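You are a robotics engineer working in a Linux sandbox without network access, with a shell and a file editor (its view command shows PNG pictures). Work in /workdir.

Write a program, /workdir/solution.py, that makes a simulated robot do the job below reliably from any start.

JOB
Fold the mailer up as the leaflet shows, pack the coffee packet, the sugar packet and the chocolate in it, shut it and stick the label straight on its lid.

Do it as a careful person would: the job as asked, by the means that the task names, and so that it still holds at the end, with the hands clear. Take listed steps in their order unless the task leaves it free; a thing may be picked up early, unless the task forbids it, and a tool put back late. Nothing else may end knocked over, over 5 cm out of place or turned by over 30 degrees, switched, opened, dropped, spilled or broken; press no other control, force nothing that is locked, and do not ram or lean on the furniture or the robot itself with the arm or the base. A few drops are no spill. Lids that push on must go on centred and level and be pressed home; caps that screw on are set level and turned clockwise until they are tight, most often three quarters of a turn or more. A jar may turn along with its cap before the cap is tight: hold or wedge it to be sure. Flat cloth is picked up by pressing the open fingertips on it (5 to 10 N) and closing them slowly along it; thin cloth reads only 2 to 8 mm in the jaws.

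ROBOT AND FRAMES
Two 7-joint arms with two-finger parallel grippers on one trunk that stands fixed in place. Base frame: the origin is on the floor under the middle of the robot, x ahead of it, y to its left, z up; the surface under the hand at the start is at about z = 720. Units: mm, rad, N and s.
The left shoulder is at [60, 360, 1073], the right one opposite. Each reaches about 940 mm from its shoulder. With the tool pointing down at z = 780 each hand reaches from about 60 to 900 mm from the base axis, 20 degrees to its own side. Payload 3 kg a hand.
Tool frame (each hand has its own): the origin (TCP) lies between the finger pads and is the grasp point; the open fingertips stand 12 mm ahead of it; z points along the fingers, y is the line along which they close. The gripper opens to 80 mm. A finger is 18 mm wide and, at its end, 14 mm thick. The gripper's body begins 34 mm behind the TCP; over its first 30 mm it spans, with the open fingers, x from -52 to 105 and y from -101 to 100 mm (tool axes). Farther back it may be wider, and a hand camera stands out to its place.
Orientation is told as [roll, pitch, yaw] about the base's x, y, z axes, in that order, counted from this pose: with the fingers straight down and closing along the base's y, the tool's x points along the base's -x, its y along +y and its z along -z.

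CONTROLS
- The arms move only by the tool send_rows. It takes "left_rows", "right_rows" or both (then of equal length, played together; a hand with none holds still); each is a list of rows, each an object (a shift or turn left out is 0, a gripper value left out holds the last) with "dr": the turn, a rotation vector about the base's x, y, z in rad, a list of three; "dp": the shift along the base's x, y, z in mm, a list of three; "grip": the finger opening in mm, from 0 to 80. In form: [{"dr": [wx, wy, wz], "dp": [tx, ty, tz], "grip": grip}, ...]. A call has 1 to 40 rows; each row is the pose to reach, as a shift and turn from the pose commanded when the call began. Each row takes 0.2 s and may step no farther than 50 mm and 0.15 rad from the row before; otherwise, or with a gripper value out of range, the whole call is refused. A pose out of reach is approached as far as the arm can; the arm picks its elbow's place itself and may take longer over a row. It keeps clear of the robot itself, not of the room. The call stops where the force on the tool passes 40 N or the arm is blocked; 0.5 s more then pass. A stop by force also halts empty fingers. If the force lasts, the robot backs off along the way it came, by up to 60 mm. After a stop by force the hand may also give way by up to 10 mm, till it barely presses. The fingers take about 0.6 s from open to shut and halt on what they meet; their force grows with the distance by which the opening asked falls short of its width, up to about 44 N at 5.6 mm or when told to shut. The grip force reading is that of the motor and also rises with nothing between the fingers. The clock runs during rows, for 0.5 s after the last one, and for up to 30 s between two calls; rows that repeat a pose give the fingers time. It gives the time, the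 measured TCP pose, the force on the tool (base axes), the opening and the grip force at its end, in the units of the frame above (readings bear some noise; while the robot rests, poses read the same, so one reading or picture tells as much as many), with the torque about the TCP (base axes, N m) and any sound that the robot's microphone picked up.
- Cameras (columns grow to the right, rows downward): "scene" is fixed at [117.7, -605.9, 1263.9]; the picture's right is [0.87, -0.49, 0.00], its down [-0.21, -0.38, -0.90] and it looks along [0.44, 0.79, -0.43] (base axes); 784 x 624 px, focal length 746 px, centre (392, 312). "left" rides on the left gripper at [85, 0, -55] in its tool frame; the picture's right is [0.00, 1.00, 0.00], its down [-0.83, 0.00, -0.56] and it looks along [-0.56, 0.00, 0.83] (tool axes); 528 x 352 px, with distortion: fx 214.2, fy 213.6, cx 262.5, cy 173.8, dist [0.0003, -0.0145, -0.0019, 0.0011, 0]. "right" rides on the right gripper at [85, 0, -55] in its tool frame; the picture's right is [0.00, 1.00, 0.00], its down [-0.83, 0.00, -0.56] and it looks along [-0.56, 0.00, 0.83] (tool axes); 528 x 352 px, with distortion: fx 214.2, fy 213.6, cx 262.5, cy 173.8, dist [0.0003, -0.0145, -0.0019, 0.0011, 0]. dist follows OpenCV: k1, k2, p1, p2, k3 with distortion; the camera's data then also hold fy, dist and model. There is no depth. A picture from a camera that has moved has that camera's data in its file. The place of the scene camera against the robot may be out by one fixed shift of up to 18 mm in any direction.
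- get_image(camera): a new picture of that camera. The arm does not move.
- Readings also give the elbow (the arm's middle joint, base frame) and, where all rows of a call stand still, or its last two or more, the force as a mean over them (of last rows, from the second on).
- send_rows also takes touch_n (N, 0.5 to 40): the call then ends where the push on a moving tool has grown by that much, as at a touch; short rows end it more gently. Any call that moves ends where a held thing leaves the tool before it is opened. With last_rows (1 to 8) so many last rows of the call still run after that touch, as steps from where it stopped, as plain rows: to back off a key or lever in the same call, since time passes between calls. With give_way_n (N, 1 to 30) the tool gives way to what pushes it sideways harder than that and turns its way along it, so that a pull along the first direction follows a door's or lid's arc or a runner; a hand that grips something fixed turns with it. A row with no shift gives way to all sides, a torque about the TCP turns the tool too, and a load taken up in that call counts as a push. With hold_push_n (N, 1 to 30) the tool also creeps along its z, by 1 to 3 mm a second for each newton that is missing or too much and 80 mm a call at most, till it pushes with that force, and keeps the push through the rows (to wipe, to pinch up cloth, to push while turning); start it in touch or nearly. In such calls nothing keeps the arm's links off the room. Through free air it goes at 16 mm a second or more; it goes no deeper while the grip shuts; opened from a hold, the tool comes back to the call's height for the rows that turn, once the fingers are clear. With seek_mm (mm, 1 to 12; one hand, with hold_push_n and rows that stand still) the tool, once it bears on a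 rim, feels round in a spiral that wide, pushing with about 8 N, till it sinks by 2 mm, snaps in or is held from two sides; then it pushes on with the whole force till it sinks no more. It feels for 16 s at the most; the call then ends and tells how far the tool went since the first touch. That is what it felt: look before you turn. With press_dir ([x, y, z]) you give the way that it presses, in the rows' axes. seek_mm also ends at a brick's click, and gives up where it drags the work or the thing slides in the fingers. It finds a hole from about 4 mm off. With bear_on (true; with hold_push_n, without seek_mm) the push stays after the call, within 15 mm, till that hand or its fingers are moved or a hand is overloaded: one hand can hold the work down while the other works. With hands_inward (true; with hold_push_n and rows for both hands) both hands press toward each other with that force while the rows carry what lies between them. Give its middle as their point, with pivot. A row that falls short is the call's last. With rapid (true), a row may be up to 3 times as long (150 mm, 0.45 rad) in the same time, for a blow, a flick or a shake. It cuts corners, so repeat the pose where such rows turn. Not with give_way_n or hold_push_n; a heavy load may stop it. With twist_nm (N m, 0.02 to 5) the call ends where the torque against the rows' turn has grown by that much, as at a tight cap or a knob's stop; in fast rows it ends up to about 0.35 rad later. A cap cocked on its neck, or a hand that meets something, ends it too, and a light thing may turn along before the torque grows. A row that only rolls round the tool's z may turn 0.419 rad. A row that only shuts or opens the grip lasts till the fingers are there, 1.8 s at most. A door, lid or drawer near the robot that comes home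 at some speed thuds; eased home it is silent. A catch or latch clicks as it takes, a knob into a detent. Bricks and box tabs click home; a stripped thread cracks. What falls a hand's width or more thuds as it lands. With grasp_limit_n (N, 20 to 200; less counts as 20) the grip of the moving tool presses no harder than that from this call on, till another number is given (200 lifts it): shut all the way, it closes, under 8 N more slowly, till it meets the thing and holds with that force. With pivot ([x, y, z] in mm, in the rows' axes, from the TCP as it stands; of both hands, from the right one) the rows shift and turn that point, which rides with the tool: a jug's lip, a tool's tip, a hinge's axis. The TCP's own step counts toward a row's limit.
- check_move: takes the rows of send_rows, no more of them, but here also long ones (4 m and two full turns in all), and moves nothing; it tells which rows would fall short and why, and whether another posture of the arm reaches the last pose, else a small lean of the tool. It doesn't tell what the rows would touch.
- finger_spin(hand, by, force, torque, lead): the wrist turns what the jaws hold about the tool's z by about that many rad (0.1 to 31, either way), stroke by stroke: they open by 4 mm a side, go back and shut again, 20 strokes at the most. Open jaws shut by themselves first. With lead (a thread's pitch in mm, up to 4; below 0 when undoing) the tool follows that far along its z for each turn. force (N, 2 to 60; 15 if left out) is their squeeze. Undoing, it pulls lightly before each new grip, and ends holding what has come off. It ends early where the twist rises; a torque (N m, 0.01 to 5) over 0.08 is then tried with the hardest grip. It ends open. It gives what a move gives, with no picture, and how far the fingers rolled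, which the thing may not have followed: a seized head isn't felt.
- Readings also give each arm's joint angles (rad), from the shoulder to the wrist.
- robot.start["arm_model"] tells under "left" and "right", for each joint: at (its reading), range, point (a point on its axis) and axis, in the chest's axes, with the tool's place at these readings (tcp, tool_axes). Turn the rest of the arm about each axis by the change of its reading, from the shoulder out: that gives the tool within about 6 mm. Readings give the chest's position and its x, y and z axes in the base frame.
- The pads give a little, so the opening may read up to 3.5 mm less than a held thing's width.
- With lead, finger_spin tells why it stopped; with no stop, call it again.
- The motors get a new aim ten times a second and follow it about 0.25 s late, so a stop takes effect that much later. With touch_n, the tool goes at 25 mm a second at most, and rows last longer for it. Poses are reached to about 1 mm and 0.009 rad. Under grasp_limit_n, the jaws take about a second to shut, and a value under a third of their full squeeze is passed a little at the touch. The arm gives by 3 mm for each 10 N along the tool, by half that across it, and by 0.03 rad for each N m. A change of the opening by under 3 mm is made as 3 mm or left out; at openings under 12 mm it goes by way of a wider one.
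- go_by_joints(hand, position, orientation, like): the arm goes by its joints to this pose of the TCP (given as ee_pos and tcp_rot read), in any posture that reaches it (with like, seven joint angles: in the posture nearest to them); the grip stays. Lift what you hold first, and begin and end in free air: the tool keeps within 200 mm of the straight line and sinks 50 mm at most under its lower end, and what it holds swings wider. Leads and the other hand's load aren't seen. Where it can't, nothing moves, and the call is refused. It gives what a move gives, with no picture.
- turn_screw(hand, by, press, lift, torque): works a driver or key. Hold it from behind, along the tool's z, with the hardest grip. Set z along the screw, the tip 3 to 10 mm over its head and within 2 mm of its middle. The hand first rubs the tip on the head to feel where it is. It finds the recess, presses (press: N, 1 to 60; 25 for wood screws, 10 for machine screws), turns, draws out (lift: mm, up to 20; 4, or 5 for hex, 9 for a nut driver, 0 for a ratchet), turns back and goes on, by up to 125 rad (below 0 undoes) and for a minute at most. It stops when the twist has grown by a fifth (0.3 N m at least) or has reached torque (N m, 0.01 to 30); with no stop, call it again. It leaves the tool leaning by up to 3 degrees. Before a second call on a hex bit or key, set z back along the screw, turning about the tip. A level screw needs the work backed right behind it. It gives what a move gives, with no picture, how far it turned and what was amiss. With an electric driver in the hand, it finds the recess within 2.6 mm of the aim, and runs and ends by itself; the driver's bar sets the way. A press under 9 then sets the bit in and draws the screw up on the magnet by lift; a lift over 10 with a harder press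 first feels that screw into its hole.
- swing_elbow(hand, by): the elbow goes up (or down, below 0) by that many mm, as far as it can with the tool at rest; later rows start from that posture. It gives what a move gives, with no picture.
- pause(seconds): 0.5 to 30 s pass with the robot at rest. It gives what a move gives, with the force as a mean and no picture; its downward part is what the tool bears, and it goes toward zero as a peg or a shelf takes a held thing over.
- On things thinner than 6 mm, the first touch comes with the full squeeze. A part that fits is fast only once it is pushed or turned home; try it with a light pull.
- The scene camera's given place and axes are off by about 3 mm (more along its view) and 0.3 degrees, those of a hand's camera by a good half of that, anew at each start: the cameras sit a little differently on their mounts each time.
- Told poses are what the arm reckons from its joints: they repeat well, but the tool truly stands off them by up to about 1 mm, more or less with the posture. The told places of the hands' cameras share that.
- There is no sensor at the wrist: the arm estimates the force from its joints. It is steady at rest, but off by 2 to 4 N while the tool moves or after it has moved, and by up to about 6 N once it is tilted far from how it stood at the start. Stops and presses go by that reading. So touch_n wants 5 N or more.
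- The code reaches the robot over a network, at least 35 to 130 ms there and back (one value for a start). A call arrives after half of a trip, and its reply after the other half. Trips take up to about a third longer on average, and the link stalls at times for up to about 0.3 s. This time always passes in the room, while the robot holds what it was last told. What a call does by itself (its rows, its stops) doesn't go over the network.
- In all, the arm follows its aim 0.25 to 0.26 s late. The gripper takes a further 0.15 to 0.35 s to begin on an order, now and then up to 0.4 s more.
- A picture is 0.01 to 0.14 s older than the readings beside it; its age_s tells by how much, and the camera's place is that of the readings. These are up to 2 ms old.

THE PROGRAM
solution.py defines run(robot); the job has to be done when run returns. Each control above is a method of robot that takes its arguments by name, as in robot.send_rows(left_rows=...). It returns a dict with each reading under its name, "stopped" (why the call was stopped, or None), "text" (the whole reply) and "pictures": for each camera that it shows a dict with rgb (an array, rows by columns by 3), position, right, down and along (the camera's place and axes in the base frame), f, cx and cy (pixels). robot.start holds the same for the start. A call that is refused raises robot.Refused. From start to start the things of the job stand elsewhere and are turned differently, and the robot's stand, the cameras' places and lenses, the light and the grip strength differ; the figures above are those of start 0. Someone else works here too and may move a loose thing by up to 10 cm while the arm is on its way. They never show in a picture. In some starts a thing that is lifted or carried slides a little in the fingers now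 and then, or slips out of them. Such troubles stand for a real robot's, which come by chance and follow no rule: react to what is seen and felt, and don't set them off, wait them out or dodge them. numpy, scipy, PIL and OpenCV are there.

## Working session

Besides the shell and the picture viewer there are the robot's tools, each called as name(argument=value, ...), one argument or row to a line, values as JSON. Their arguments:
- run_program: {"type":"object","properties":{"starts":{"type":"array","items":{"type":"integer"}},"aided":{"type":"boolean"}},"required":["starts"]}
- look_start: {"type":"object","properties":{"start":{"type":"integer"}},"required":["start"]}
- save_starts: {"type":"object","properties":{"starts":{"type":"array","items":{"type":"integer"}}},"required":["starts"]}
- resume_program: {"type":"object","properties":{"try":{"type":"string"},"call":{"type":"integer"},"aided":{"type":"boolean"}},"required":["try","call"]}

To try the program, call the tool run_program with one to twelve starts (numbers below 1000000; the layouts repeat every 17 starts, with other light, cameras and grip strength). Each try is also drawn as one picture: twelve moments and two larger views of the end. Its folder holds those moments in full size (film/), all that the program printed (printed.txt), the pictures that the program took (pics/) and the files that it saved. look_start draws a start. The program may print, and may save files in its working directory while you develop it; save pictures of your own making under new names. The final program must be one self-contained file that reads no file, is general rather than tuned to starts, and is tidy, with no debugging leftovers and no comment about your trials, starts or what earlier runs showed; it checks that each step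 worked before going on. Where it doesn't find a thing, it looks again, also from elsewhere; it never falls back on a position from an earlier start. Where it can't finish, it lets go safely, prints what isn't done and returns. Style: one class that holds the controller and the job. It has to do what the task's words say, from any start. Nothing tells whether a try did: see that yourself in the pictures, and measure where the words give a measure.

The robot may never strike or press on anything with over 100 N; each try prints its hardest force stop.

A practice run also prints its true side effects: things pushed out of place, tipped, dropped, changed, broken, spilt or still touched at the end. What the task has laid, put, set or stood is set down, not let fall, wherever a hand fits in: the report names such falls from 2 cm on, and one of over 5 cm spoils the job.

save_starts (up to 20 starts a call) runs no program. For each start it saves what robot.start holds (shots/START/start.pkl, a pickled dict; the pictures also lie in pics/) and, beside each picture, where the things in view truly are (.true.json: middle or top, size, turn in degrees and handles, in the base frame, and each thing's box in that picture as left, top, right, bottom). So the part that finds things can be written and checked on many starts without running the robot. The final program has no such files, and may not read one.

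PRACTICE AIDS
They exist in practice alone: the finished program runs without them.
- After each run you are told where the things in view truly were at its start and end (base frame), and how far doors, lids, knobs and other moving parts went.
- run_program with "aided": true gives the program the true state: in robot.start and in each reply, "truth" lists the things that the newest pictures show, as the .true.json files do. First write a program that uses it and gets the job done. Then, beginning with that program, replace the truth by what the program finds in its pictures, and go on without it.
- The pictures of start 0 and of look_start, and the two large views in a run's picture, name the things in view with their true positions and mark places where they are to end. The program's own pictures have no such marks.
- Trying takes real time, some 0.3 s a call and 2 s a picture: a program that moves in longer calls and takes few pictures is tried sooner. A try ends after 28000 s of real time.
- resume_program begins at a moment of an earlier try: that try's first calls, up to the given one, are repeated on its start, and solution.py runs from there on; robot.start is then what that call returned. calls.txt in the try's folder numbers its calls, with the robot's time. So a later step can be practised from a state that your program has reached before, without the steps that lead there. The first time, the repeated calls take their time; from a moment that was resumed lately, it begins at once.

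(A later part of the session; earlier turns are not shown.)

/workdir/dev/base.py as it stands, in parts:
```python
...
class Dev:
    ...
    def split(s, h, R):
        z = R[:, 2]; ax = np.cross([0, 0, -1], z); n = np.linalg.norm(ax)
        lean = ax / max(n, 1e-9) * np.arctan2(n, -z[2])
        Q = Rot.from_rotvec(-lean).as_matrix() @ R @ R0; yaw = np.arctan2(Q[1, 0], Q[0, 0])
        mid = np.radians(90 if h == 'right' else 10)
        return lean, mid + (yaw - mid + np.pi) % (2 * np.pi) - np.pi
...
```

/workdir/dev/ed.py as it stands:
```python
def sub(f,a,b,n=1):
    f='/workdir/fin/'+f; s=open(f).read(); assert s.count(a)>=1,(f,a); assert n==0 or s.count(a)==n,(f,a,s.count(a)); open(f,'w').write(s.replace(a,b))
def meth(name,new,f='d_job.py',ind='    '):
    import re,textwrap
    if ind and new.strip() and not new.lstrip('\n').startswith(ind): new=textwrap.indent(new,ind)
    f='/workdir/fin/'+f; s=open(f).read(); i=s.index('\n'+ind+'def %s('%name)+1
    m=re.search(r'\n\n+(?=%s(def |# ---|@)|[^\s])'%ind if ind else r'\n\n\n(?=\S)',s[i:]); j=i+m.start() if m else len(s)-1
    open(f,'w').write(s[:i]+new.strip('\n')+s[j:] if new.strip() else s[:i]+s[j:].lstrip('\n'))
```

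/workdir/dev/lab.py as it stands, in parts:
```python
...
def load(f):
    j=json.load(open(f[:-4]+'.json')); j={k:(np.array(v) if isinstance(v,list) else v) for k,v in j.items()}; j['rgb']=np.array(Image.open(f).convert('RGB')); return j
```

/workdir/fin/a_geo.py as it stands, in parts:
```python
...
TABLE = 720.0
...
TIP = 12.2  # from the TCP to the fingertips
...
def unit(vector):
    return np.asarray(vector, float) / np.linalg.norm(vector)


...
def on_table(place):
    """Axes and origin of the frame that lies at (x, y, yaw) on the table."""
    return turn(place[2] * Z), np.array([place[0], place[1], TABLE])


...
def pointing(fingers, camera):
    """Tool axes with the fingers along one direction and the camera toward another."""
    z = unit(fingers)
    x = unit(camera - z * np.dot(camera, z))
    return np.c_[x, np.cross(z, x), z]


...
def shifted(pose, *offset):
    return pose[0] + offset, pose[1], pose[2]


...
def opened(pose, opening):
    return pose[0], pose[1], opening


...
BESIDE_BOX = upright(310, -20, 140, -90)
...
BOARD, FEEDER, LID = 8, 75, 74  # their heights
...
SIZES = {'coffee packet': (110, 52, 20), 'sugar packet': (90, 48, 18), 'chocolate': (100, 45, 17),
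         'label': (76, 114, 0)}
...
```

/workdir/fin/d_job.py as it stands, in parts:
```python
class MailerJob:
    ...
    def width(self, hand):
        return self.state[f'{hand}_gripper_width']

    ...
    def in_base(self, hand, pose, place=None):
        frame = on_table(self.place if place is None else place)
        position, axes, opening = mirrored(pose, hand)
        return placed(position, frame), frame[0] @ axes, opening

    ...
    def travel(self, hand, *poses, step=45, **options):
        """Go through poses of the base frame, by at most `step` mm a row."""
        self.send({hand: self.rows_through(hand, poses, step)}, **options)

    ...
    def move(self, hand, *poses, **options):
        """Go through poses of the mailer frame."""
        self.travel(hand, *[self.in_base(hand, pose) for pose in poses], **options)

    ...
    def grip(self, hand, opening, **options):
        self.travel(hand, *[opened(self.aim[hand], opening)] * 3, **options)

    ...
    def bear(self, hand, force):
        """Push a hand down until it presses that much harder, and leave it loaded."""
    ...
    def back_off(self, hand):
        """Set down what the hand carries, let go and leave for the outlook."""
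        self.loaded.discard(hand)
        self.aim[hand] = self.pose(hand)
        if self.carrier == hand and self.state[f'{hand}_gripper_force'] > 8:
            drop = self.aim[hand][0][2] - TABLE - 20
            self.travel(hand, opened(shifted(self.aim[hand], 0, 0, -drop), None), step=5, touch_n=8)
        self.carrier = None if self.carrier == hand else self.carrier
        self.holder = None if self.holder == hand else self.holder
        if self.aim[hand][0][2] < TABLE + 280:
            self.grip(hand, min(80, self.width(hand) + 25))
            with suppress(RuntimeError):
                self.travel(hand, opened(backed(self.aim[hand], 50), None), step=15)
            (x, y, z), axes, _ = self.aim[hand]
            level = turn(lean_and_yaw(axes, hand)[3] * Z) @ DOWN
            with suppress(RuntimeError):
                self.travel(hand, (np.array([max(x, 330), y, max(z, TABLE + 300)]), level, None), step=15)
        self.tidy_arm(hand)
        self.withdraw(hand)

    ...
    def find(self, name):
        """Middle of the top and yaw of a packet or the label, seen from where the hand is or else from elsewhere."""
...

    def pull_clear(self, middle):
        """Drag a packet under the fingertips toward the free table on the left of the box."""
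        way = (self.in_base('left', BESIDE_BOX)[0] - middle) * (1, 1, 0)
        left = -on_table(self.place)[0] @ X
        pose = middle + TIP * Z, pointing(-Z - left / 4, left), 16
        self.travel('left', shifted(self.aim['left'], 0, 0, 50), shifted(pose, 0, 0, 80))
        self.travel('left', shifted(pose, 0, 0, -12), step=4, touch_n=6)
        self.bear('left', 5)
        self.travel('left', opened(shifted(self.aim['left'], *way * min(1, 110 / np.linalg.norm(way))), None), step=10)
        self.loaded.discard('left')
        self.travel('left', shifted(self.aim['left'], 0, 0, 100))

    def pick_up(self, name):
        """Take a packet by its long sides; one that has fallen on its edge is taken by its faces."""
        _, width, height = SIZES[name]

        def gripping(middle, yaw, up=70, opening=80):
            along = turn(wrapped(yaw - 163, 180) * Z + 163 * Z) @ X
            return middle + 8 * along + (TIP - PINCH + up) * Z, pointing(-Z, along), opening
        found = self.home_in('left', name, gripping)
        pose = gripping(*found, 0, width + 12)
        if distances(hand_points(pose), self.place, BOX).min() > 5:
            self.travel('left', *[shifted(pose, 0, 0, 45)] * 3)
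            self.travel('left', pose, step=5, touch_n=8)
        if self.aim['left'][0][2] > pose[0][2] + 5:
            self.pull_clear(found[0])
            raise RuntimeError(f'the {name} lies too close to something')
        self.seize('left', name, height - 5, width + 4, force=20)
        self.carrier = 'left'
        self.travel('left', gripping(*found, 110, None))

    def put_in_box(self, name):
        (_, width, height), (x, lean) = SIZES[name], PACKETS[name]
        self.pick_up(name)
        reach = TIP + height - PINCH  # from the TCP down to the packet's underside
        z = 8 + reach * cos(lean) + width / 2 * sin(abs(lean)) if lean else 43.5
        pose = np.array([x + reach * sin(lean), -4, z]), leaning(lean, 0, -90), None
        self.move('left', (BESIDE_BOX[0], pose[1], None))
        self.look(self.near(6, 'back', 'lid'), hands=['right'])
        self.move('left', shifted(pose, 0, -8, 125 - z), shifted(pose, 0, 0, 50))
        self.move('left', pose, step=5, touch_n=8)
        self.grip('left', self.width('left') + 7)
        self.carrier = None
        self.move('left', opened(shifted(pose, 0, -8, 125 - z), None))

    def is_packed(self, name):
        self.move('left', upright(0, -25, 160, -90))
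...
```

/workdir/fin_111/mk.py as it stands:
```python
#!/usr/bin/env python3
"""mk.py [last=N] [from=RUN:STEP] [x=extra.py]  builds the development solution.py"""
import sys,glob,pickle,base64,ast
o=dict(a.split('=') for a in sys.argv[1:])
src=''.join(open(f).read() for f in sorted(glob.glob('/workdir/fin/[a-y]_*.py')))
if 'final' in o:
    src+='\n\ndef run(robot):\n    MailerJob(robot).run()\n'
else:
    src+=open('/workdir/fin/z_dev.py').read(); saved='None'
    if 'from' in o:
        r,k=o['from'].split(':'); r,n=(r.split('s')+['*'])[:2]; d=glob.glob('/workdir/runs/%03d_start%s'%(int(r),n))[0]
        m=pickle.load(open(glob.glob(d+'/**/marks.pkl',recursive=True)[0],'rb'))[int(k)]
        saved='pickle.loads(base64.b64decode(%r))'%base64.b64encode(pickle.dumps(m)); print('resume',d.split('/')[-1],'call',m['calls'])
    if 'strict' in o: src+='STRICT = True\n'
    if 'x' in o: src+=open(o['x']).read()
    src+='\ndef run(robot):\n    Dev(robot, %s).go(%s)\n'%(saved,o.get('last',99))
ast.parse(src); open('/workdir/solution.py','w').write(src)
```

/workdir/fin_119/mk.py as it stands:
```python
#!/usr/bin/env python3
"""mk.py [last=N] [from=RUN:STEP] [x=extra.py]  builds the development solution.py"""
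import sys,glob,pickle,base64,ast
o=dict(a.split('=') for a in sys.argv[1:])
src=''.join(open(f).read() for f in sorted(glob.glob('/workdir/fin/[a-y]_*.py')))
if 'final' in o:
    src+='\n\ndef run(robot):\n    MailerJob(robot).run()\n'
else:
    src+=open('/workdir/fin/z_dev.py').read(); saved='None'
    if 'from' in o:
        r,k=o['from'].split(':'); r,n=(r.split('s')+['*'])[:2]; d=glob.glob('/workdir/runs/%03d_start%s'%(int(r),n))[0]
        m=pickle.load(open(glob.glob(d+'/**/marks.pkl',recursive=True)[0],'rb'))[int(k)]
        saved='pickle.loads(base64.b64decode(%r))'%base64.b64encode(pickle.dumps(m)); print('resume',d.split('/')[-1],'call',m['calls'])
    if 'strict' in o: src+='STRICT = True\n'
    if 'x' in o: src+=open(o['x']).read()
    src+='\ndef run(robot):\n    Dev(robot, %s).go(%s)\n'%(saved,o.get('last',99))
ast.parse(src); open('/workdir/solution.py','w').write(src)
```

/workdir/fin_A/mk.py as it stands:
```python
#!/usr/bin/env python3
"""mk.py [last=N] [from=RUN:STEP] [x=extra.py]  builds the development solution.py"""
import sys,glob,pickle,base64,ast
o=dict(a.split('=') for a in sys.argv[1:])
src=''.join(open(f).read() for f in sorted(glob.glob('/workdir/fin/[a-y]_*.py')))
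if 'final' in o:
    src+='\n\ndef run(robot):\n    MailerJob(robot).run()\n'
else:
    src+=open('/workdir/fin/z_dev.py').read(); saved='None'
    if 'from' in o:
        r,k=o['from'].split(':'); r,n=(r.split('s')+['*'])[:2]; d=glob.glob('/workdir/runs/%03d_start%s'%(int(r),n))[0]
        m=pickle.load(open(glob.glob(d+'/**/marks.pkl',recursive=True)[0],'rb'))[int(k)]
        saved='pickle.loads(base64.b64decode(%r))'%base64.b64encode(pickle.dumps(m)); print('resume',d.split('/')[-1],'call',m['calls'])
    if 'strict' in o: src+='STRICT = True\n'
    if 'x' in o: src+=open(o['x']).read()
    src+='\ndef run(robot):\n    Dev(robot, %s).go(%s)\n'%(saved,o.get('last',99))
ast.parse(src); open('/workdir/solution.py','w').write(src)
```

```bash
cd /workdir/fin; export OMP_NUM_THREADS=1 OPENBLAS_NUM_THREADS=1; cat > /tmp/e1.py <<'EOF'
from ed import *
meth('pull_clear', '''
    def pull_clear(self, name, middle):
        """Drag a packet under the fingertips toward the free table on the left of the box; on the board, not far."""
        way = (self.in_base('left', BESIDE_BOX)[0] - middle) * (1, 1, 0)
        length = 40 if middle[2] > TABLE + SIZES[name][2] + BOARD / 2 else min(110, np.linalg.norm(way))
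        left = -on_table(self.place)[0] @ X
        pose = middle + TIP * Z, pointing(-Z - left / 4, left), 16
        self.travel('left', shifted(self.aim['left'], 0, 0, 30), shifted(pose, 0, 0, 80))
        self.travel('left', shifted(pose, 0, 0, -12), step=4, touch_n=6)
        if self.state['stopped'] and abs(self.aim['left'][0][2] - pose[0][2]) < 7:
            self.bear('left', 5)
            self.travel('left', opened(shifted(self.aim['left'], *length * unit(way)), None), step=10)
            self.loaded.discard('left')
        self.travel('left', shifted(self.aim['left'], 0, 0, 100))
''')
sub('d_job.py', '''            self.pull_clear(found[0])
            raise RuntimeError(f'the {name} lies too close to something')
''', '''            self.travel('left', gripping(*found, 70, None))
            middle, _ = self.find(name)
            if np.linalg.norm(middle - found[0]) < 5:
                self.pull_clear(name, middle)
            raise RuntimeError(f'the jaws do not get round the {name}')
''')
sub('d_job.py', '''        self.move('left', pose, step=5, touch_n=8)
        self.grip('left', self.width('left') + 7)
''', '''        self.move('left', pose, step=5, touch_n=8)
        if self.aim['left'][0][2] > TABLE + z + 15:
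            self.move('left', shifted(pose, 0, -8, 135 - z), opened(BESIDE_BOX, None))
            raise RuntimeError(f'the {name} does not go in')
        self.grip('left', self.width('left') + 7)
''')
sub('d_job.py', "if self.carrier == hand and self.state[f'{hand}_gripper_force'] > 8:", "if self.carrier == hand and self.width(hand) > 8 and self.state[f'{hand}_gripper_force'] > 8:")
EOF
PYTHONPATH=/workdir/dev python /tmp/e1.py; grep -n "def pull_clear" -A 62 d_job.py; cat /workdir/dev/ed.py; ls /workdir/runs | tail -40
```

```text
677:    def pull_clear(self, name, middle):
678-        """Drag a packet under the fingertips toward the free table on the left of the box; on the board, not far."""
679-        way = (self.in_base('left', BESIDE_BOX)[0] - middle) * (1, 1, 0)
680-        length = 40 if middle[2] > TABLE + SIZES[name][2] + BOARD / 2 else min(110, np.linalg.norm(way))
681-        left = -on_table(self.place)[0] @ X
682-        pose = middle + TIP * Z, pointing(-Z - left / 4, left), 16
683-        self.travel('left', shifted(self.aim['left'], 0, 0, 30), shifted(pose, 0, 0, 80))
684-        self.travel('left', shifted(pose, 0, 0, -12), step=4, touch_n=6)
685-        if self.state['stopped'] and abs(self.aim['left'][0][2] - pose[0][2]) < 7:
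686-            self.bear('left', 5)
687-            self.travel('left', opened(shifted(self.aim['left'], *length * unit(way)), None), step=10)
688-            self.loaded.discard('left')
689-        self.travel('left', shifted(self.aim['left'], 0, 0, 100))
690-
691-    def pick_up(self, name):
692-        """Take a packet by its long sides; one that has fallen on its edge is taken by its faces."""
693-        _, width, height = SIZES[name]
694-
695-        def gripping(middle, yaw, up=70, opening=80):
696-            along = turn(wrapped(yaw - 163, 180) * Z + 163 * Z) @ X
697-            return middle + 8 * along + (TIP - PINCH + up) * Z, pointing(-Z, along), opening
698-        found = self.home_in('left', name, gripping)
699-        pose = gripping(*found, 0, width + 12)
700-        if distances(hand_points(pose), self.place, BOX).min() > 5:
701-            self.travel('left', *[shifted(pose, 0, 0, 45)] * 3)
702-            self.travel('left', pose, step=5, touch_n=8)
703-        if self.aim['left'][0][2] > pose[0][2] + 5:
704-            self.travel('left', gripping(*found, 70, None))
705-            middle, _ = self.find(name)
706-            if np.linalg.norm(middle - found[0]) < 5:
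707-                self.pull_clear(name, middle)
708-            raise RuntimeError(f'the jaws do not get round the {name}')
709-        self.seize('left', name, height - 5, width + 4, force=20)
710-        self.carrier = 'left'
711-        self.travel('left', gripping(*found, 110, None))
712-
713-    def put_in_box(self, name):
714-        (_, width, height), (x, lean) = SIZES[name], PACKETS[name]
715-        self.pick_up(name)
716-        reach = TIP + height - PINCH  # from the TCP down to the packet's underside
717-        z = 8 + reach * cos(lean) + width / 2 * sin(abs(lean)) if lean else 43.5
718-        pose = np.array([x + reach * sin(lean), -4, z]), leaning(lean, 0, -90), None
719-        self.move('left', (BESIDE_BOX[0], pose[1], None))
720-        self.look(self.near(6, 'back', 'lid'), hands=['right'])
721-        self.move('left', shifted(pose, 0, -8, 125 - z), shifted(pose, 0, 0, 50))
722-        self.move('left', pose, step=5, touch_n=8)
723-        if self.aim['left'][0][2] > TABLE + z + 15:
724-            self.move('left', shifted(pose, 0, -8, 135 - z), opened(BESIDE_BOX, None))
725-            raise RuntimeError(f'the {name} does not go in')
726-        self.grip('left', self.width('left') + 7)
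727-        self.carrier = None
728-        self.move('left', opened(shifted(pose, 0, -8, 125 - z), None))
729-
730-    def is_packed(self, name):
731-        self.move('left', upright(0, -25, 160, -90))
732-        picture = self.picture('left')
733-        self.move('left', shifted(BESIDE_BOX, 0, 0, 30))
734-        inside = placed(box_points([(-96, 96), (-65, 65), (22, 22)], 3), on_table(self.place))
735-        share = likeness_at(picture, name, inside).mean()
736-        return share * 192 * 130 > 0.3 * SIZES[name][0] * SIZES[name][1]
737-
738-    def pack(self, name):
739-        self.attempt(self.put_in_box, self.is_packed, name, tries=8)
def sub(f,a,b,n=1):
    f='/workdir/fin/'+f; s=open(f).read(); assert s.count(a)>=1,(f,a); assert n==0 or s.count(a)==n,(f,a,s.count(a)); open(f,'w').write(s.replace(a,b))
def meth(name,new,f='d_job.py',ind='    '):
    import re,textwrap
    if ind and new.strip() and not new.lstrip('\n').startswith(ind): new=textwrap.indent(new,ind)
    f='/workdir/fin/'+f; s=open(f).read(); i=s.index('\n'+ind+'def %s('%name)+1
    m=re.search(r'\n\n+(?=%s(def |# ---|@)|[^\s])'%ind if ind else r'\n\n\n(?=\S)',s[i:]); j=i+m.start() if m else len(s)-1
    open(f,'w').write(s[:i]+new.strip('\n')+s[j:] if new.strip() else s[:i]+s[j:].lstrip('\n'))
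110_start43
110_start44
110_start45
110_start46
110_start47
110_start48
110_start50
111_start51
111_start52
111_start53
111_start55
111_start56
111_start57
111_start59
111_start60
111_start62
111_start64
111_start66
111_start67
112_start59
113_start59
114_start59
115_start59
116_start59
119_start59
120_start204
120_start205
120_start206
120_start207
120_start208
120_start209
120_start210
120_start211
120_start212
120_start213
120_start214
120_start215
121_start213
122_start213
123_start212
```

```bash
cd /workdir; export OMP_NUM_THREADS=1; cat > /tmp/scan.py <<'EOF'
import glob,pickle,numpy as np,re
for f in sorted(glob.glob('/workdir/runs/1[01]*/**/log.pkl',recursive=True)):
    try: L=pickle.load(open(f,'rb'))
    except Exception as e: continue
    out=[]
    for i,e in enumerate(L):
        if e['kind']=='move' and e['where'].startswith('put_in_box') and e.get('stopped'):
            out.append('%s z=%.0f %s'%(e['where'],e['left_ee_pos'][2]-720,e['stopped'][:40]))
    if out: print(f.split('/')[3],out)
EOF
python /tmp/scan.py | cut -c1-260 | tail -40
```

```text
110_start47 ['put_in_box:1370 z=130 stopped in row 4 (left hand): the held t']
111_start56 ['put_in_box:1377 z=141 stopped in row 7 (left hand): the held t']
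111_start66 ['put_in_box:1377 z=141 stopped in row 9 (left hand): the held t']
```

```bash
cd /workdir/fin; export OMP_NUM_THREADS=1 OPENBLAS_NUM_THREADS=1; ./mk.py && timeout 400 python fake.py 0 4 2>&1 | tail -20; ./mk.py final=1; awk 'length>120' /workdir/solution.py | head; python -m pyflakes /workdir/solution.py; wc -l /workdir/solution.py; cp /workdir/solution.py /workdir/final_B.py; rm -rf /workdir/fin_B; cp -r /workdir/fin /workdir/fin_B
```

```text
Traceback (most recent call last):
  File "/workdir/fin/fake.py", line 59, in <module>
    t=time.time(); D=Dry(Fake(int(n))); D.warn={}; D.notes=[]; D.go(int(os.environ.get('LAST',99))); print(n,'%.0fs'%(time.time()-t),round(D.state['time']),D.robot.calls,*D.notes,'\n   ',D.warn)
                                                               ~~~~^^^^^^^^^^^^^^^^^^^^^^^^^^^^^^^^
  File "<string>", line 1751, in go
  File "<string>", line 1509, in shut
  File "<string>", line 1721, in attempt
  File "<string>", line 902, in attempt
  File "<string>", line 1716, in loud_check
  File "<string>", line 1499, in lid_is_shut
  File "<string>", line 1499, in <genexpr>
  File "<string>", line 422, in likeness_at
  File "<string>", line 411, in likeness
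TypeError: 'int' object is not subscriptable
1627 /workdir/solution.py
python3.13: No module named pyflakes
```

```bash
cd /workdir/fin; cat fake.py; cat b_see.py | sed -n 60,274p
```

```text
# offline dry run with a fake robot: catches plain errors and prints clearance warnings
import sys,pickle,time; sys.path.insert(0,'/workdir/dev'); import cam
exec(open('/workdir/solution.py').read())
EDGE={0:291,1:339,2:342,3:339,4:239,5:339,6:237,7:339,8:340,9:290,10:342,11:310,12:289,13:295,14:275,15:242,16:240}
END={0:-436,10:-489,15:-489,7:-635,4:-639}
class Fake:
    class Refused(Exception): pass
    def __init__(s,n):
        s.n=n; s.start=cam.start(n); s.st=dict(s.start); s.T=cam.truth(n); s.rows=0
    def send_rows(s,left_rows=None,right_rows=None,**kw):
        st=dict(s.st); st['stopped']=None; st['text']=''
        for h,rows in (('left',left_rows),('right',right_rows)):
            if rows:
                assert len(rows)<=40; p=np.zeros(3); r=Rotation.identity()
                for row in rows:
                    assert np.linalg.norm(row['dp']-p)<=50; q=Rotation.from_rotvec(row['dr']); assert (q*r.inv()).magnitude()<=0.15; p=np.array(row['dp']); r=q
                    if 'grip' in row: assert 0<=row['grip']<=80,row; st[h+'_gripper_width']=row['grip']
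                st[h+'_ee_pos']=st[h+'_ee_pos']+p; st[h+'_tcp_rot']=(r*Rotation.from_euler('xyz',st[h+'_tcp_rot'])).as_euler('xyz'); n=len(rows)
        st['time']+=0.2*n+0.6; s.st=st; return st
    def go_by_joints(s,**kw): return s.st
class Dry(Dev):
    def match(s,guesses,hands):
        guess=guesses[0]
        s.shape.update({k:v[0] for k,v in guess.items()}); name=next(f.name for f in traceback.extract_stack()[-2::-1] if f.name!='look')
        for k in guess:
            for key,v in {'lid_is_raised':{'back':46},'back_wall_stands':{'back':88},'flap_is_up':{'outer wall':46},'wing_is_back':{'wing':-52},'ears_are_folded':{'ear':86},'ear_is_folded':{'ear':86},'back_wall_is_square':{'back':86},'side_wall_is_locked':{'outer wall':90},'wing_is_in':{'wing':87},'tuck_is_bent':{'tuck':66},'lid_is_shut':{'lid':91}}.get(name,{}).items():
                if k.endswith(key): s.shape[k]=v
        if name=='raise_back_wall': s.notes.append('bw%s'%s.place.round().astype(int).tolist())
        if name=='get_under_wing': s.notes.append('rock%s'%s.place.round().astype(int).tolist()); s.shape['back']=28
        if name=='back_wall_stands': s.place=s.place-(18,0,0)
        return [1]
    def find(s,name): t=s.robot.r.T[name]; return np.array(t['centre'])+SIZES[name][2]/2*Z,t['yaw']
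    def survey(s):
        T=s.robot.r.T; n=s.robot.r.n; s.edge=EDGE[n]; s.place=np.array([*T['mailer']['centre'][:2],T['mailer']['yaw']])
        things={k:s.find(k) for k in SIZES}; s.obstacles=blocks_in_the_way(things,END.get(n,things['label'][0][1]-190))
        s.travel_both(**{h:[s.outlook(h)] for h in HANDS})
    def bear(s,h,f): s.loaded.add(h)
    def seize(s,h,*a,**k): s.grip(h,3)
    def width(s,h): return max(3,super().width(h))
    def shot(s,c): return s.robot.start['pictures'][c]
    def is_packed(s,n): super().is_packed(n); return True
    def label_on_lid(s): return 19,0,0
    def holds_label(s): s.hl=getattr(s,"hl",0)+1; return s.hl>1
    def hold(s,h,work,*a):
        super().hold(h,work,*a); s.notes.append('%s%s:%.0f'%(h[0],s.place.round().astype(int).tolist(),clearance(work,s.place,s.obstacles)))
    def send(s,paths,resume=2,**kw):
        where='%s:%d'%next((f.name,f.lineno) for f in traceback.extract_stack()[::-1] if f.name not in SKIP)
        for h,path in paths.items():
            d=min(np.linalg.norm(backed(p,207)[0]-SHOULDERS[h]) for p in path)
            if d<305: s.warn[where+h[0]+' W']=min(round(d),s.warn.get(where+h[0]+' W',999))
            P=np.vstack([hand_points(opened(p,s.width(h) if p[2] is None else p[2]),30) for p in path])-TABLE*Z
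            obs={n:o for k,(n,o) in enumerate(s.obstacles.items()) if not (k>=2 and s.tag in (6,7,8)) and not (k==1 and s.tag==10)}
            if obs:
                c=clearance((P,[]),(0,0,0),obs)
                if c<8: s.warn[where+h[0]+' C']=min(round(c),s.warn.get(where+h[0]+' C',999))
        MailerJob.send(s,paths,**kw) if FAST else super().send(paths,**kw)
import os; os.chdir('/tmp'); FAST=len(sys.argv)>2
for n in sys.argv[1:]:
    t=time.time(); D=Dry(Fake(int(n))); D.warn={}; D.notes=[]; D.go(int(os.environ.get('LAST',99))); print(n,'%.0fs'%(time.time()-t),round(D.state['time']),D.robot.calls,*D.notes,'\n   ',D.warn)


def front_edge(pictures):
    """x at which the floor's colour gives way to that of the wood."""
    xs, ys, steps = np.arange(150.0, 460), np.arange(-380.0, 381, 10), []
    for picture in pictures:
        warmth = top_view(picture, picture['logs'][..., 1] - picture['logs'][..., 2], xs, ys).T
        clear = cv2.erode(top_view(picture, picture['clear'], xs, ys).T, np.ones((1, 15)))
        steps.append(np.clip(rises(warmth), 0, 0.5) * (clear > 0.99))
    return xs[np.argmax(np.vstack(steps).sum(0))] - 0.5


def right_end(picture, beyond):
    """y of the dark gap that parts the table from the higher counter on its right."""
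    xs, ys = np.arange(400.0, 700, 10), np.arange(beyond, beyond - 300, -2.0)
    light = top_view(picture, picture['logs'].mean(2), xs, ys)
    falls = -np.median(rises(light), 0)
    return ys[np.argmax(falls > 0.6 * min(1, falls.max()))]


def likeness(picture, name):
    """0 to 1 for each pixel: how much it has the colour of that thing."""
    red, green, blue = np.moveaxis(picture['logs'], -1, 0)
    redness, warmth = red - green, green - blue
    if name == 'label':
        white = max(np.percentile(blue[picture['clear'] > 0], 99.5), np.log(200))
        brightness, paleness = (blue - white + 0.57) / 0.45, (blue - red + 0.42) / 0.2
        return (np.clip(brightness, 0, 1) * np.clip(paleness, 0, 1)).astype(np.float32)
    return np.clip({'coffee packet': (redness - warmth) / 0.4, 'sugar packet': (warmth - 1.3 * np.abs(redness)) / 0.4,
                    'chocolate': (0.05 - redness) / 0.25}[name], 0, 1)


def likeness_at(picture, name, points):
    return sample(likeness(picture, name), project(picture, points)[None])


def search_block(picture, name, size, level):
    """The place on a level where a rectangle of the thing's size and colour stands out most."""
    xs, ys = np.arange(250.0, 950, 3), np.arange(-650.0, 750, 3)
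    image = top_view(picture, likeness(picture, name) * picture['clear'], xs, ys, level + size[2])
    offsets = np.stack(np.meshgrid(*[np.arange(-84, 85, 3)] * 2, indexing='ij'), -1)
    best = -np.inf, None
    for yaw in range(0, 180, 6):
        beyond = np.max(np.abs(offsets @ turn(yaw * Z)[:2, :2]) - np.divide(size[:2], 2), -1)
        inside, around = beyond < 0, (beyond > 3) & (beyond < 16)
        scores = cv2.filter2D(image, -1, inside / inside.sum() - 1.5 * around / around.sum())
        i, j = np.unravel_index(np.argmax(scores), scores.shape)
        best = max(best, (scores[i, j], (xs[i], ys[j], yaw)))
    return np.array(best[1])


def fit_block(picture, name, size, level):
    """How clearly (0 to 1) a flat block that lies on a level shows, the middle of its top, and its yaw."""
    image = cv2.morphologyEx(likeness(picture, name), cv2.MORPH_CLOSE, np.ones((5, 5)))  # without its print
    rim, outward = along_outline(np.array([(-1, -1), (1, -1), (1, 1), (-1, 1)]) * size[:2] / 2, 3)

    def contrast(place, blur):
        frame = on_table(place)
        points, normals = placed(rim + level * Z, frame), outward @ frame[0].T
        points[:, 2] += size[2] * (np.sum(normals * (picture['position'] - points), 1) < 0)
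        pixels = project(picture, points + np.multiply.outer(np.linspace(-blur, blur, 6), normals))
        values = sample(image, pixels)
        return np.mean((values[:3] - values[3:]).mean(0) * sample(picture['clear'], pixels).min(0))
    place = search_block(picture, name, size, level)
    for blur in (8, 3):
        simplex = place + np.vstack([np.zeros(3), np.eye(3)]) * blur / 2
        place = minimize(lambda trial: -contrast(trial, blur), place, method='Nelder-Mead',
                         options={'initial_simplex': simplex, 'xatol': 0.05}).x
    return contrast(place, 7), np.array([*place[:2], TABLE + level + size[2]]), place[2]


# ---------------------------------------------------------------- seeing the mailer

def blank_raster():
    """The flat blank at a pixel a millimetre, each panel drawn with its number."""
    raster = np.zeros((800, 800), np.uint8)
    for number, (*_, outline) in enumerate(PANELS.values(), 1):
        cv2.fillPoly(raster, [np.round(outline + 400).astype(np.int32)], number)
    return raster


RASTER = blank_raster()
OUTLINES = {name: along_outline(outline, 7) for name, (*_, outline) in PANELS.items()}


def mailer_edges(place, shape):
    """Base-frame points on the panels' outlines, with their outward directions and their panels' normals."""
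    axes, origin = on_table(place)
    parts = [(placed(rim, frame), outward @ frame[0].T, np.tile(frame[0][:, 2], (len(rim), 1)))
             for (rim, outward), frame in zip(OUTLINES.values(), panel_frames(shape).values())]
    points, outward, normals = (np.vstack(part) @ axes.T for part in zip(*parts))
    return points + origin, outward, normals


def edges_in_view(picture, place, shape):
    """Pixels of the outline points, their outward directions there, and how well each can be seen."""
    points, outward, normals = mailer_edges(place, shape)
    axes, origin = on_table(place)
    eye, beside = (picture['position'] - origin) @ axes, (points + 4 * outward - origin) @ axes
    weights = np.minimum(1, np.abs(np.sum(normals * (points - picture['position']), 1)) / 60)
    for number, (turned, shift) in enumerate(panel_frames(shape).values(), 1):
        start, ends = (eye - shift) @ turned, (beside - shift) @ turned
        reached = ends[:, 2] * np.sign(start[2]) < 1.5
        hits = start + (ends - start) * (start[2] / np.where(reached, start[2] - ends[:, 2] + 1e-9, 1))[:, None]
        u, v = np.clip(hits[:, :2] + 400.5, 0, 799).astype(int).T
        weights[reached & (RASTER[v, u] == number)] = 0
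    pixels = project(picture, points)
    along = project(picture, points + np.cross(normals, outward)) - pixels
    across = along[:, ::-1] * (1, -1) / (np.linalg.norm(along, axis=1, keepdims=True) + 1e-9)
    across *= np.sign(np.sum(across * (project(picture, points + outward) - pixels), 1, keepdims=True))
    thickness = project(picture, points + 1.5 * normals) - pixels
    pixels += thickness * np.sign(np.sum(thickness * across, 1, keepdims=True))
    weights *= np.minimum(1, 2 * np.linalg.norm(along, axis=1))
    return pixels, across, weights * sample(picture['clear'], pixels[None])[0]


def edge_strength(picture, pixels, across, blur):
    """0 to 1: how much the picture looks like the rim of card, which is paler in colour than the table."""
    steps = sample(picture['edges'][blur], pixels)
    colour, light = np.sum(steps[..., :2] * across, -1), np.sum(steps[..., 2:] * across, -1)
    strength = np.tanh(np.hypot(np.maximum(colour, 0) / 0.3, light / 0.7))
    return strength * sample(picture['brown'], pixels - (1.5 + blur) * across)


def agreement(pictures, place, shape, blur=1, slack=(-1, 0, 1)):
    """Edge strength at each outline point and the points' weights, a row for each picture."""
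    strengths, weights = [], []
    for picture in pictures:
        pixels, across, weight = edges_in_view(picture, place, shape)
        strengths.append(edge_strength(picture, pixels + np.multiply.outer(slack, across), across, blur).max(0))
        weights.append(weight)
    return np.array(strengths), np.array(weights)


def search_places(pictures, place, shape, reach, swing):
    """The place within `reach` mm and `swing` degrees whose outline meets most edges."""
    shifts = box_points([(-reach, reach)] * 2, 5)
    shifts = np.c_[shifts, np.zeros(len(shifts))]
    best = -np.inf, place
    for yaw in np.arange(-swing, swing + 1, 2):
        turned, scores = place + (0, 0, yaw), 0
        points = mailer_edges(turned, shape)[0]
        for picture in pictures:
            _, across, weights = edges_in_view(picture, turned, shape)
            seen = np.flatnonzero(weights > 0.3)[::2]
            if len(seen):
                pixels = project(picture, points[seen] + shifts[:, None])
                scores += edge_strength(picture, pixels, across[seen], 3) @ weights[seen]
        if np.max(scores) > best[0]:
            best = np.max(scores), turned + shifts[np.argmax(scores)]
    return best[1]


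def scan_crease(pictures, place, shape, name, expected, spread):
    """The angle of a crease, within `spread` of the expected one, that explains most edges."""
    def score(angle):
        strengths, weights = agreement(pictures, place, {**shape, name: angle}, slack=(-2, -1, 0, 1, 2))
        return np.sum((strengths - 0.3) * weights) - 2 * ((angle - expected) / spread) ** 2
    return max(np.linspace(expected - spread, expected + spread, 2 * int(spread / 2) + 1), key=score)


def refine(scene, values, expected, spreads):
    """Adjust values, within their spreads of the expected ones, to pull the outline onto the nearest edges.

    `scene` turns the values into pictures, a place and a shape."""
    offsets = np.arange(-8, 8.1, 0.5)[:, None]

    def outline(values):
        pictures, place, shape = scene(values)
        points = mailer_edges(place, shape)[0]
        return np.array([project(picture, points) for picture in pictures])
    for reach in (4, 3, 3, 2, 2, 1.5, 1.5, 1.2, 1.2):
        pictures, place, shape = scene(values)
        motion = (np.array([outline(values + 0.01 * nudge) for nudge in np.eye(len(values))]) - outline(values)) / 0.01
        matrix, pull = np.diag(4 / spreads ** 2), 4 * (expected - values) / spreads ** 2
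        for k, picture in enumerate(pictures):
            pixels, across, weights = edges_in_view(picture, place, shape)
            profile = edge_strength(picture, pixels + offsets[..., None] * across, across, 1)
            peaks = (profile >= np.roll(profile, 1, 0)) & (profile > np.roll(profile, -1, 0))
            votes = peaks * profile ** 2 * np.exp(-(offsets / reach) ** 2 / 2)
            trust = 0.3 * weights * votes.sum(0) / (votes.sum(0) + 0.1)
            effects = np.sum(motion[:, k] * across, -1)
            matrix += effects * trust @ effects.T
            pull += effects * trust @ (np.sum(votes * offsets, 0) / (votes.sum(0) + 1e-9))
        values = values + np.linalg.solve(matrix, pull)
    return values


def mounting_errors(pictures, place):
    """How each hand's camera sits off its nominal place, from several pictures of the flat blank."""
    def errors(values):
        return dict(zip(HANDS, values[3:].reshape(2, 6)))

    def scene(values):
        return [remounted(picture, errors(values)[hand]) for hand, picture in pictures], values[:3], {}
    expected = np.r_[place, np.zeros(12)]
    return errors(refine(scene, expected, expected, np.r_[20, 20, 5, np.repeat([2, 0.25, 2, 0.25], 3)]))


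def fit_mailer(pictures, place, shape, guess, reach, swing):
    """Score, share of the visible outline that is met, place and shape of the best fit to the pictures."""
    expected = np.r_[place, [value for value, _ in guess.values()]]
    spreads = np.r_[reach, reach, swing, [spread for _, spread in guess.values()]]
    shape = {**shape, **dict(zip(guess, expected[3:]))}

    def scene(values):
        return pictures, values[:3], {**shape, **dict(zip(guess, values[3:]))}
    for limits in ((reach, swing), (5, 0)):
        place = search_places(pictures, place, shape, *limits)
        for name in guess:
            shape[name] = scan_crease(pictures, place, shape, name, *guess[name])
        _, place, shape = scene(refine(scene, np.r_[place, [shape[name] for name in guess]], expected, spreads))
    strengths, weights = agreement(pictures, place, shape)
    share = np.sum((strengths > 0.35) * weights) / (np.sum(weights) + 20)
    return np.sum((strengths - 0.3) * weights), share, place, shape
```

```bash
cd /workdir/fin; export OMP_NUM_THREADS=1 OPENBLAS_NUM_THREADS=1; sed -i 's/^class Fake:/_la=likeness_at\ndef likeness_at(p,n,pts): return np.zeros((1,len(pts))) if isinstance(p,int) else _la(p,n,pts)\nclass Fake:/' fake.py; ./mk.py && timeout 400 python fake.py 0 4 2>&1 | tail -20; ./mk.py final=1; cmp /workdir/solution.py /workdir/final_B.py; tail -5 /workdir/solution.py
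```

```text
DONE
0 8s 774 530 rock[369, 108, -92] bw[425, 130, -90] bw[425, 130, -90] r[481, 120, -90]:21 r[481, 120, -90]:21 l[431, 130, -95]:17 l[471, 120, -90]:24 r[471, -10, -90]:23 r[470, 0, -90]:33 
    {}
DONE
4 11s 792 546 rock[318, -71, -90] bw[395, -60, -90] bw[395, -60, -90] l[470, -70, -85]:21 l[470, -70, -85]:21 r[470, -70, -85]:20 l[400, -60, -90]:15 l[470, -70, -100]:23 r[430, -50, -85]:7 r[470, 50, -90]:25 r[470, 0, -90]:99 
    {'get_under_wing:1139r W': 285, 'cross:829l W': 304, 'raise_flap:1284l C': 4, 'raise_flap:1290l W': 303, 'follow:1520r W': 278, 'peel_label:1526r W': 289}
                print(f'The {hand} hand could not get clear: {error}.')


def run(robot):
    MailerJob(robot).run()
```

run_program(
  starts=[216,217,218,219,220,221,222,223,224,225,226,227],
)

```text
start 216: the program ran to its end; ended at 1128 s after 540 calls; force stops 0; side effects: none; picture: runs/124_start216/film.png
truly, at the start (base frame, mm): mailer middle [410.0, 99.0, 721.0], turned -85.0 degrees; coffee packet middle [499.0, 544.0, 738.0], turned -99.0 degrees; mailer inside top [414.0, 100.0, 723.0], turned -85.0 degrees; sugar packet middle [586.0, 527.0, 737.0], turned -104.0 degrees; chocolate middle [672.0, 509.0, 736.0], turned -100.0 degrees; label middle [606.0, -206.0, 795.0], turned -65.0 degrees; order board middle [592.0, 525.0, 735.0], turned -102.0 degrees; mailer left inner wall middle [389.0, 322.0, 721.0], turned to 0.0 degrees (shut 90.0, open 0.0); mailer right back ear middle [526.0, -27.0, 721.0], turned to 0.0 degrees (shut 90.0, open 0.0); mailer right lid wing middle [631.0, -5.0, 721.0], turned to 0.0 degrees (shut 90.0, open 0.0); mailer left wall top middle [392.0, 283.0, 721.0], turned to 0.0 degrees (shut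 90.0, open 0.0); label feeder middle [630.0, -195.0, 757.0], turned -65.0 degrees; mailer back wall middle [515.0, 109.0, 721.0], turned to -0.0 degrees (shut 90.0, open 0.0); mailer lid middle [618.0, 119.0, 721.0], turned to -0.0 degrees (shut 90.0, open 0.0); mailer right outer wall middle [423.0, -45.0, 721.0], turned to 0.0 degrees (shut 90.0, open 0.0); mailer right wall top middle [427.0, -85.0, 721.0], turned to 0.0 degrees (shut 90.0, open 0.0)
truly, at the end (base frame, mm): mailer middle [459.0, 1.0, 721.0], turned -89.0 degrees; label middle [464.0, -15.0, 794.0], turned -89.0 degrees; mailer right wall top middle [461.0, -104.0, 795.0], turned to 79.7 degrees (shut 90.0, open 0.0); mailer left wall top middle [457.0, 106.0, 795.0], turned to 79.1 degrees (shut 90.0, open 0.0); mailer right lid wing middle [461.0, -96.0, 764.0], turned to 89.2 degrees (shut 90.0, open 0.0); mailer left lid wing middle [458.0, 99.0, 765.0], turned to 89.2 degrees (shut 90.0, open 0.0); mailer right outer wall middle [461.0, -107.0, 758.0], turned to 89.7 degrees (shut 90.0, open 0.0); mailer left outer wall middle [457.0, 110.0, 758.0], turned to 89.7 degrees (shut 90.0, open 0.0); mailer right inner wall middle [461.0, -100.0, 760.0], turned to 99.6 degrees (shut 90.0, open 0.0); mailer left inner wall middle [457.0, 103.0, 760.0], turned to 100.3 degrees (shut 90.0, open 0.0); mailer right front ear middle [423.0, -104.0, 757.0], turned to 89.6 degrees (shut 90.0, open 0.0); mailer lid middle [459.0, 1.0, 792.0], turned to 91.2 degrees (shut 90.0, open 0.0); label feeder middle [630.0, -195.0, 757.0], turned -65.0 degrees; mailer front wall middle [389.0, 0.0, 758.0], turned to 89.4 degrees (shut 90.0, open 0.0); mailer tuck flap middle [393.0, 0.0, 757.0], turned to 88.4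 degrees (shut 90.0, open 0.0); mailer back wall middle [527.0, 3.0, 758.0], turned to 90.7 degrees (shut 90.0, open 0.0)
truly, parts that move: mailer left inner wall turns from 90 (shut) to 0 (open) degrees: 0 at the start, 0 to 114 on the way, 100.3 at the end; mailer right back ear turns from 90 (shut) to 0 (open) degrees: 0 at the start, -34.7 to 147 on the way, 89.6 at the end; mailer right lid wing turns from 90 (shut) to 0 (open) degrees: 0 at the start, -94.6 to 149.5 on the way, 89.2 at the end; mailer left wall top turns from 90 (shut) to 0 (open) degrees: 0 at the start, 0 to 99.4 on the way, 79.1 at the end; mailer back wall turns from 90 (shut) to 0 (open) degrees: -0 at the start, -1.2 to 149.7 on the way, 90.7 at the end; mailer lid turns from 90 (shut) to 0 (open) degrees: -0 at the start, -5.4 to 91.2 on the way, 91.2 at the end; mailer right outer wall turns from 90 (shut) to 0 (open) degrees: 0 at the start, 0 to 90.3 on the way, 89.7 at the end; mailer right wall top turns from 90 (shut) to 0 (open) degrees: 0 at the start, -0.1 to 99.7 on the way, 79.7 at the end
The mailer is folded, packed, shut and labelled.

start 217: the program ran to its end; ended at 1124 s after 550 calls; force stops 1, the hardest at 40 N; side effects: none; picture: runs/124_start217/film.png
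truly, at the start (base frame, mm): mailer middle [437.0, 31.0, 721.0], turned -98.0 degrees; coffee packet middle [730.0, 400.0, 738.0], turned 61.0 degrees; mailer inside top [441.0, 30.0, 723.0], turned -98.0 degrees; sugar packet middle [656.0, 447.0, 737.0], turned 56.0 degrees; chocolate middle [582.0, 494.0, 736.0], turned 60.0 degrees; label middle [584.0, -307.0, 795.0], turned -103.0 degrees; mailer right lid wing middle [629.0, -120.0, 721.0], turned to 0.0 degrees (shut 90.0, open 0.0); mailer right back ear middle [522.0, -118.0, 721.0], turned to 0.0 degrees (shut 90.0, open 0.0); label feeder middle [610.0, -312.0, 757.0], turned -103.0 degrees; mailer lid middle [644.0, 3.0, 721.0], turned to 0.0 degrees (shut 90.0, open 0.0); mailer back wall middle [541.0, 17.0, 721.0], turned to -0.0 degrees (shut 90.0, open 0.0); mailer tuck flap middle [744.0, -10.0, 721.0], turned to -0.0 degrees (shut 90.0, open 0.0); order board middle [650.0, 451.0, 735.0], turned 58.0 degrees; mailer right outer wall middle [418.0, -113.0, 721.0], turned to 0.0 degrees (shut 90.0, open 0.0); mailer right wall top middle [413.0, -152.0, 721.0], turned to 0.0 degrees (shut 90.0, open 0.0); mailer right inner wall middle [407.0, -191.0, 721.0], turned to 0.0 degrees (shut 90.0, open 0.0)
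truly, at the end (base frame, mm): label middle [463.0, -59.0, 794.0], turned -99.0 degrees; mailer right wall top middle [450.0, -147.0, 795.0], turned to 79.4 degrees (shut 90.0, open 0.0); mailer left wall top middle [480.0, 61.0, 795.0], turned to 80.5 degrees (shut 90.0, open 0.0); mailer right lid wing middle [452.0, -139.0, 764.0], turned to 89.2 degrees (shut 90.0, open 0.0); mailer right outer wall middle [450.0, -150.0, 758.0], turned to 89.7 degrees (shut 90.0, open 0.0); mailer right inner wall middle [451.0, -143.0, 760.0], turned to 99.9 degrees (shut 90.0, open 0.0); mailer left lid wing middle [480.0, 53.0, 765.0], turned to 89.2 degrees (shut 90.0, open 0.0); mailer left outer wall middle [481.0, 64.0, 758.0], turned to 89.7 degrees (shut 90.0, open 0.0); mailer left inner wall middle [480.0, 57.0, 760.0], turned to 98.9 degrees (shut 90.0, open 0.0); label feeder middle [610.0, -312.0, 757.0], turned -103.0 degrees; mailer lid middle [466.0, -43.0, 792.0], turned to 91.5 degrees (shut 90.0, open 0.0); mailer front wall middle [397.0, -33.0, 758.0], turned to 89.3 degrees (shut 90.0, open 0.0); mailer tuck flap middle [400.0, -33.0, 757.0], turned to 88.1 degrees (shut 90.0, open 0.0); mailer back wall middle [533.0, -53.0, 758.0], turned to 90.5 degrees (shut 90.0, open 0.0); corn mill crank middle [510.0, -629.0, 905.0], turned to -0.0 degrees (shut 0.0, open 360.0); order board middle [650.0, 451.0, 735.0], turned 58.0 degrees
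truly, parts that move: mailer right lid wing turns from 90 (shut) to 0 (open) degrees: 0 at the start, -94.6 to 148.9 on the way, 89.2 at the end; mailer right back ear turns from 90 (shut) to 0 (open) degrees: 0 at the start, -49.4 to 150.6 on the way, 89.6 at the end; mailer lid turns from 90 (shut) to 0 (open) degrees: 0 at the start, -4.8 to 91.5 on the way, 91.5 at the end; mailer back wall turns from 90 (shut) to 0 (open) degrees: -0 at the start, -1.2 to 153.4 on the way, 90.5 at the end; mailer tuck flap turns from 90 (shut) to 0 (open) degrees: -0 at the start, -0.4 to 111.5 on the way, 88.1 at the end; mailer right outer wall turns from 90 (shut) to 0 (open) degrees: 0 at the start, 0 to 90.3 on the way, 89.7 at the end; mailer right wall top turns from 90 (shut) to 0 (open) degrees: 0 at the start, -0.3 to 99.4 on the way, 79.4 at the end; mailer right inner wall turns from 90 (shut) to 0 (open) degrees: 0 at the start, -0.2 to 117.1 on the way, 99.9 at the end
The mailer is folded, packed, shut and labelled.

start 218: the program ran to its end; ended at 1114 s after 558 calls; force stops 0; side effects: none; picture: runs/124_start218/film.png
truly, at the start (base frame, mm): mailer middle [456.0, -27.0, 721.0], turned -87.0 degrees; coffee packet middle [636.0, 478.0, 738.0], turned -164.0 degrees; mailer inside top [460.0, -27.0, 723.0], turned -87.0 degrees; sugar packet middle [656.0, 392.0, 737.0], turned -169.0 degrees; chocolate middle [676.0, 307.0, 736.0], turned -165.0 degrees; label middle [625.0, -365.0, 795.0], turned -98.0 degrees; mailer left inner wall middle [446.0, 197.0, 721.0], turned to 0.0 degrees (shut 90.0, open 0.0); mailer left wall top middle [448.0, 158.0, 721.0], turned to 0.0 degrees (shut 90.0, open 0.0); mailer right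 lid wing middle [672.0, -142.0, 721.0], turned to 0.0 degrees (shut 90.0, open 0.0); mailer right back ear middle [566.0, -159.0, 721.0], turned to 0.0 degrees (shut 90.0, open 0.0); mailer left outer wall middle [449.0, 118.0, 721.0], turned to 0.0 degrees (shut 90.0, open 0.0); label feeder middle [650.0, -369.0, 757.0], turned -98.0 degrees; order board middle [657.0, 385.0, 735.0], turned -167.0 degrees; mailer left back ear middle [554.0, 114.0, 721.0], turned to 0.0 degrees (shut 90.0, open 0.0); mailer left front ear middle [346.0, 104.0, 721.0], turned to -0.0 degrees (shut 90.0, open 0.0); mailer right wall top middle [464.0, -212.0, 721.0], turned to 0.0 degrees (shut 90.0, open 0.0)
truly, at the end (base frame, mm): label middle [458.0, -16.0, 794.0], turned -90.0 degrees; mailer left wall top middle [457.0, 106.0, 795.0], turned to 78.6 degrees (shut 90.0, open 0.0); mailer right wall top middle [459.0, -104.0, 795.0], turned to 79.9 degrees (shut 90.0, open 0.0); mailer right lid wing middle [460.0, -96.0, 764.0], turned to 89.2 degrees (shut 90.0, open 0.0); mailer left outer wall middle [457.0, 110.0, 758.0], turned to 89.7 degrees (shut 90.0, open 0.0); mailer right outer wall middle [459.0, -107.0, 758.0], turned to 89.7 degrees (shut 90.0, open 0.0); mailer left inner wall middle [457.0, 103.0, 760.0], turned to 100.7 degrees (shut 90.0, open 0.0); mailer right inner wall middle [459.0, -100.0, 760.0], turned to 99.5 degrees (shut 90.0, open 0.0); mailer lid middle [459.0, 1.0, 792.0], turned to 91.5 degrees (shut 90.0, open 0.0); mailer front wall middle [389.0, 0.0, 758.0], turned to 89.3 degrees (shut 90.0, open 0.0); mailer back wall middle [527.0, 2.0, 758.0], turned to 90.5 degrees (shut 90.0, open 0.0); label feeder middle [650.0, -369.0, 757.0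], turned -98.0 degrees; order board middle [657.0, 385.0, 735.0], turned -167.0 degrees
truly, parts that move: mailer left inner wall turns from 90 (shut) to 0 (open) degrees: 0 at the start, 0 to 109.9 on the way, 100.7 at the end; mailer left wall top turns from 90 (shut) to 0 (open) degrees: 0 at the start, 0 to 99.4 on the way, 78.6 at the end; mailer right lid wing turns from 90 (shut) to 0 (open) degrees: 0 at the start, -95.6 to 150.4 on the way, 89.2 at the end; mailer right back ear turns from 90 (shut) to 0 (open) degrees: 0 at the start, -43.9 to 152.7 on the way, 89.6 at the end; mailer left outer wall turns from 90 (shut) to 0 (open) degrees: 0 at the start, 0 to 90.3 on the way, 89.7 at the end; mailer left back ear turns from 90 (shut) to 0 (open) degrees: 0 at the start, -43.9 to 149.5 on the way, 89.6 at the end; mailer left front ear turns from 90 (shut) to 0 (open) degrees: -0 at the start, -0 to 145.1 on the way, 89.6 at the end; mailer right wall top turns from 90 (shut) to 0 (open) degrees: 0 at the start, -0.1 to 99.6 on the way, 79.9 at the end
The mailer is folded, packed, shut and labelled.

start 219: the program ran to its end; ended at 1080 s after 523 calls; force stops 0; side effects: none; picture: runs/124_start219/film.png
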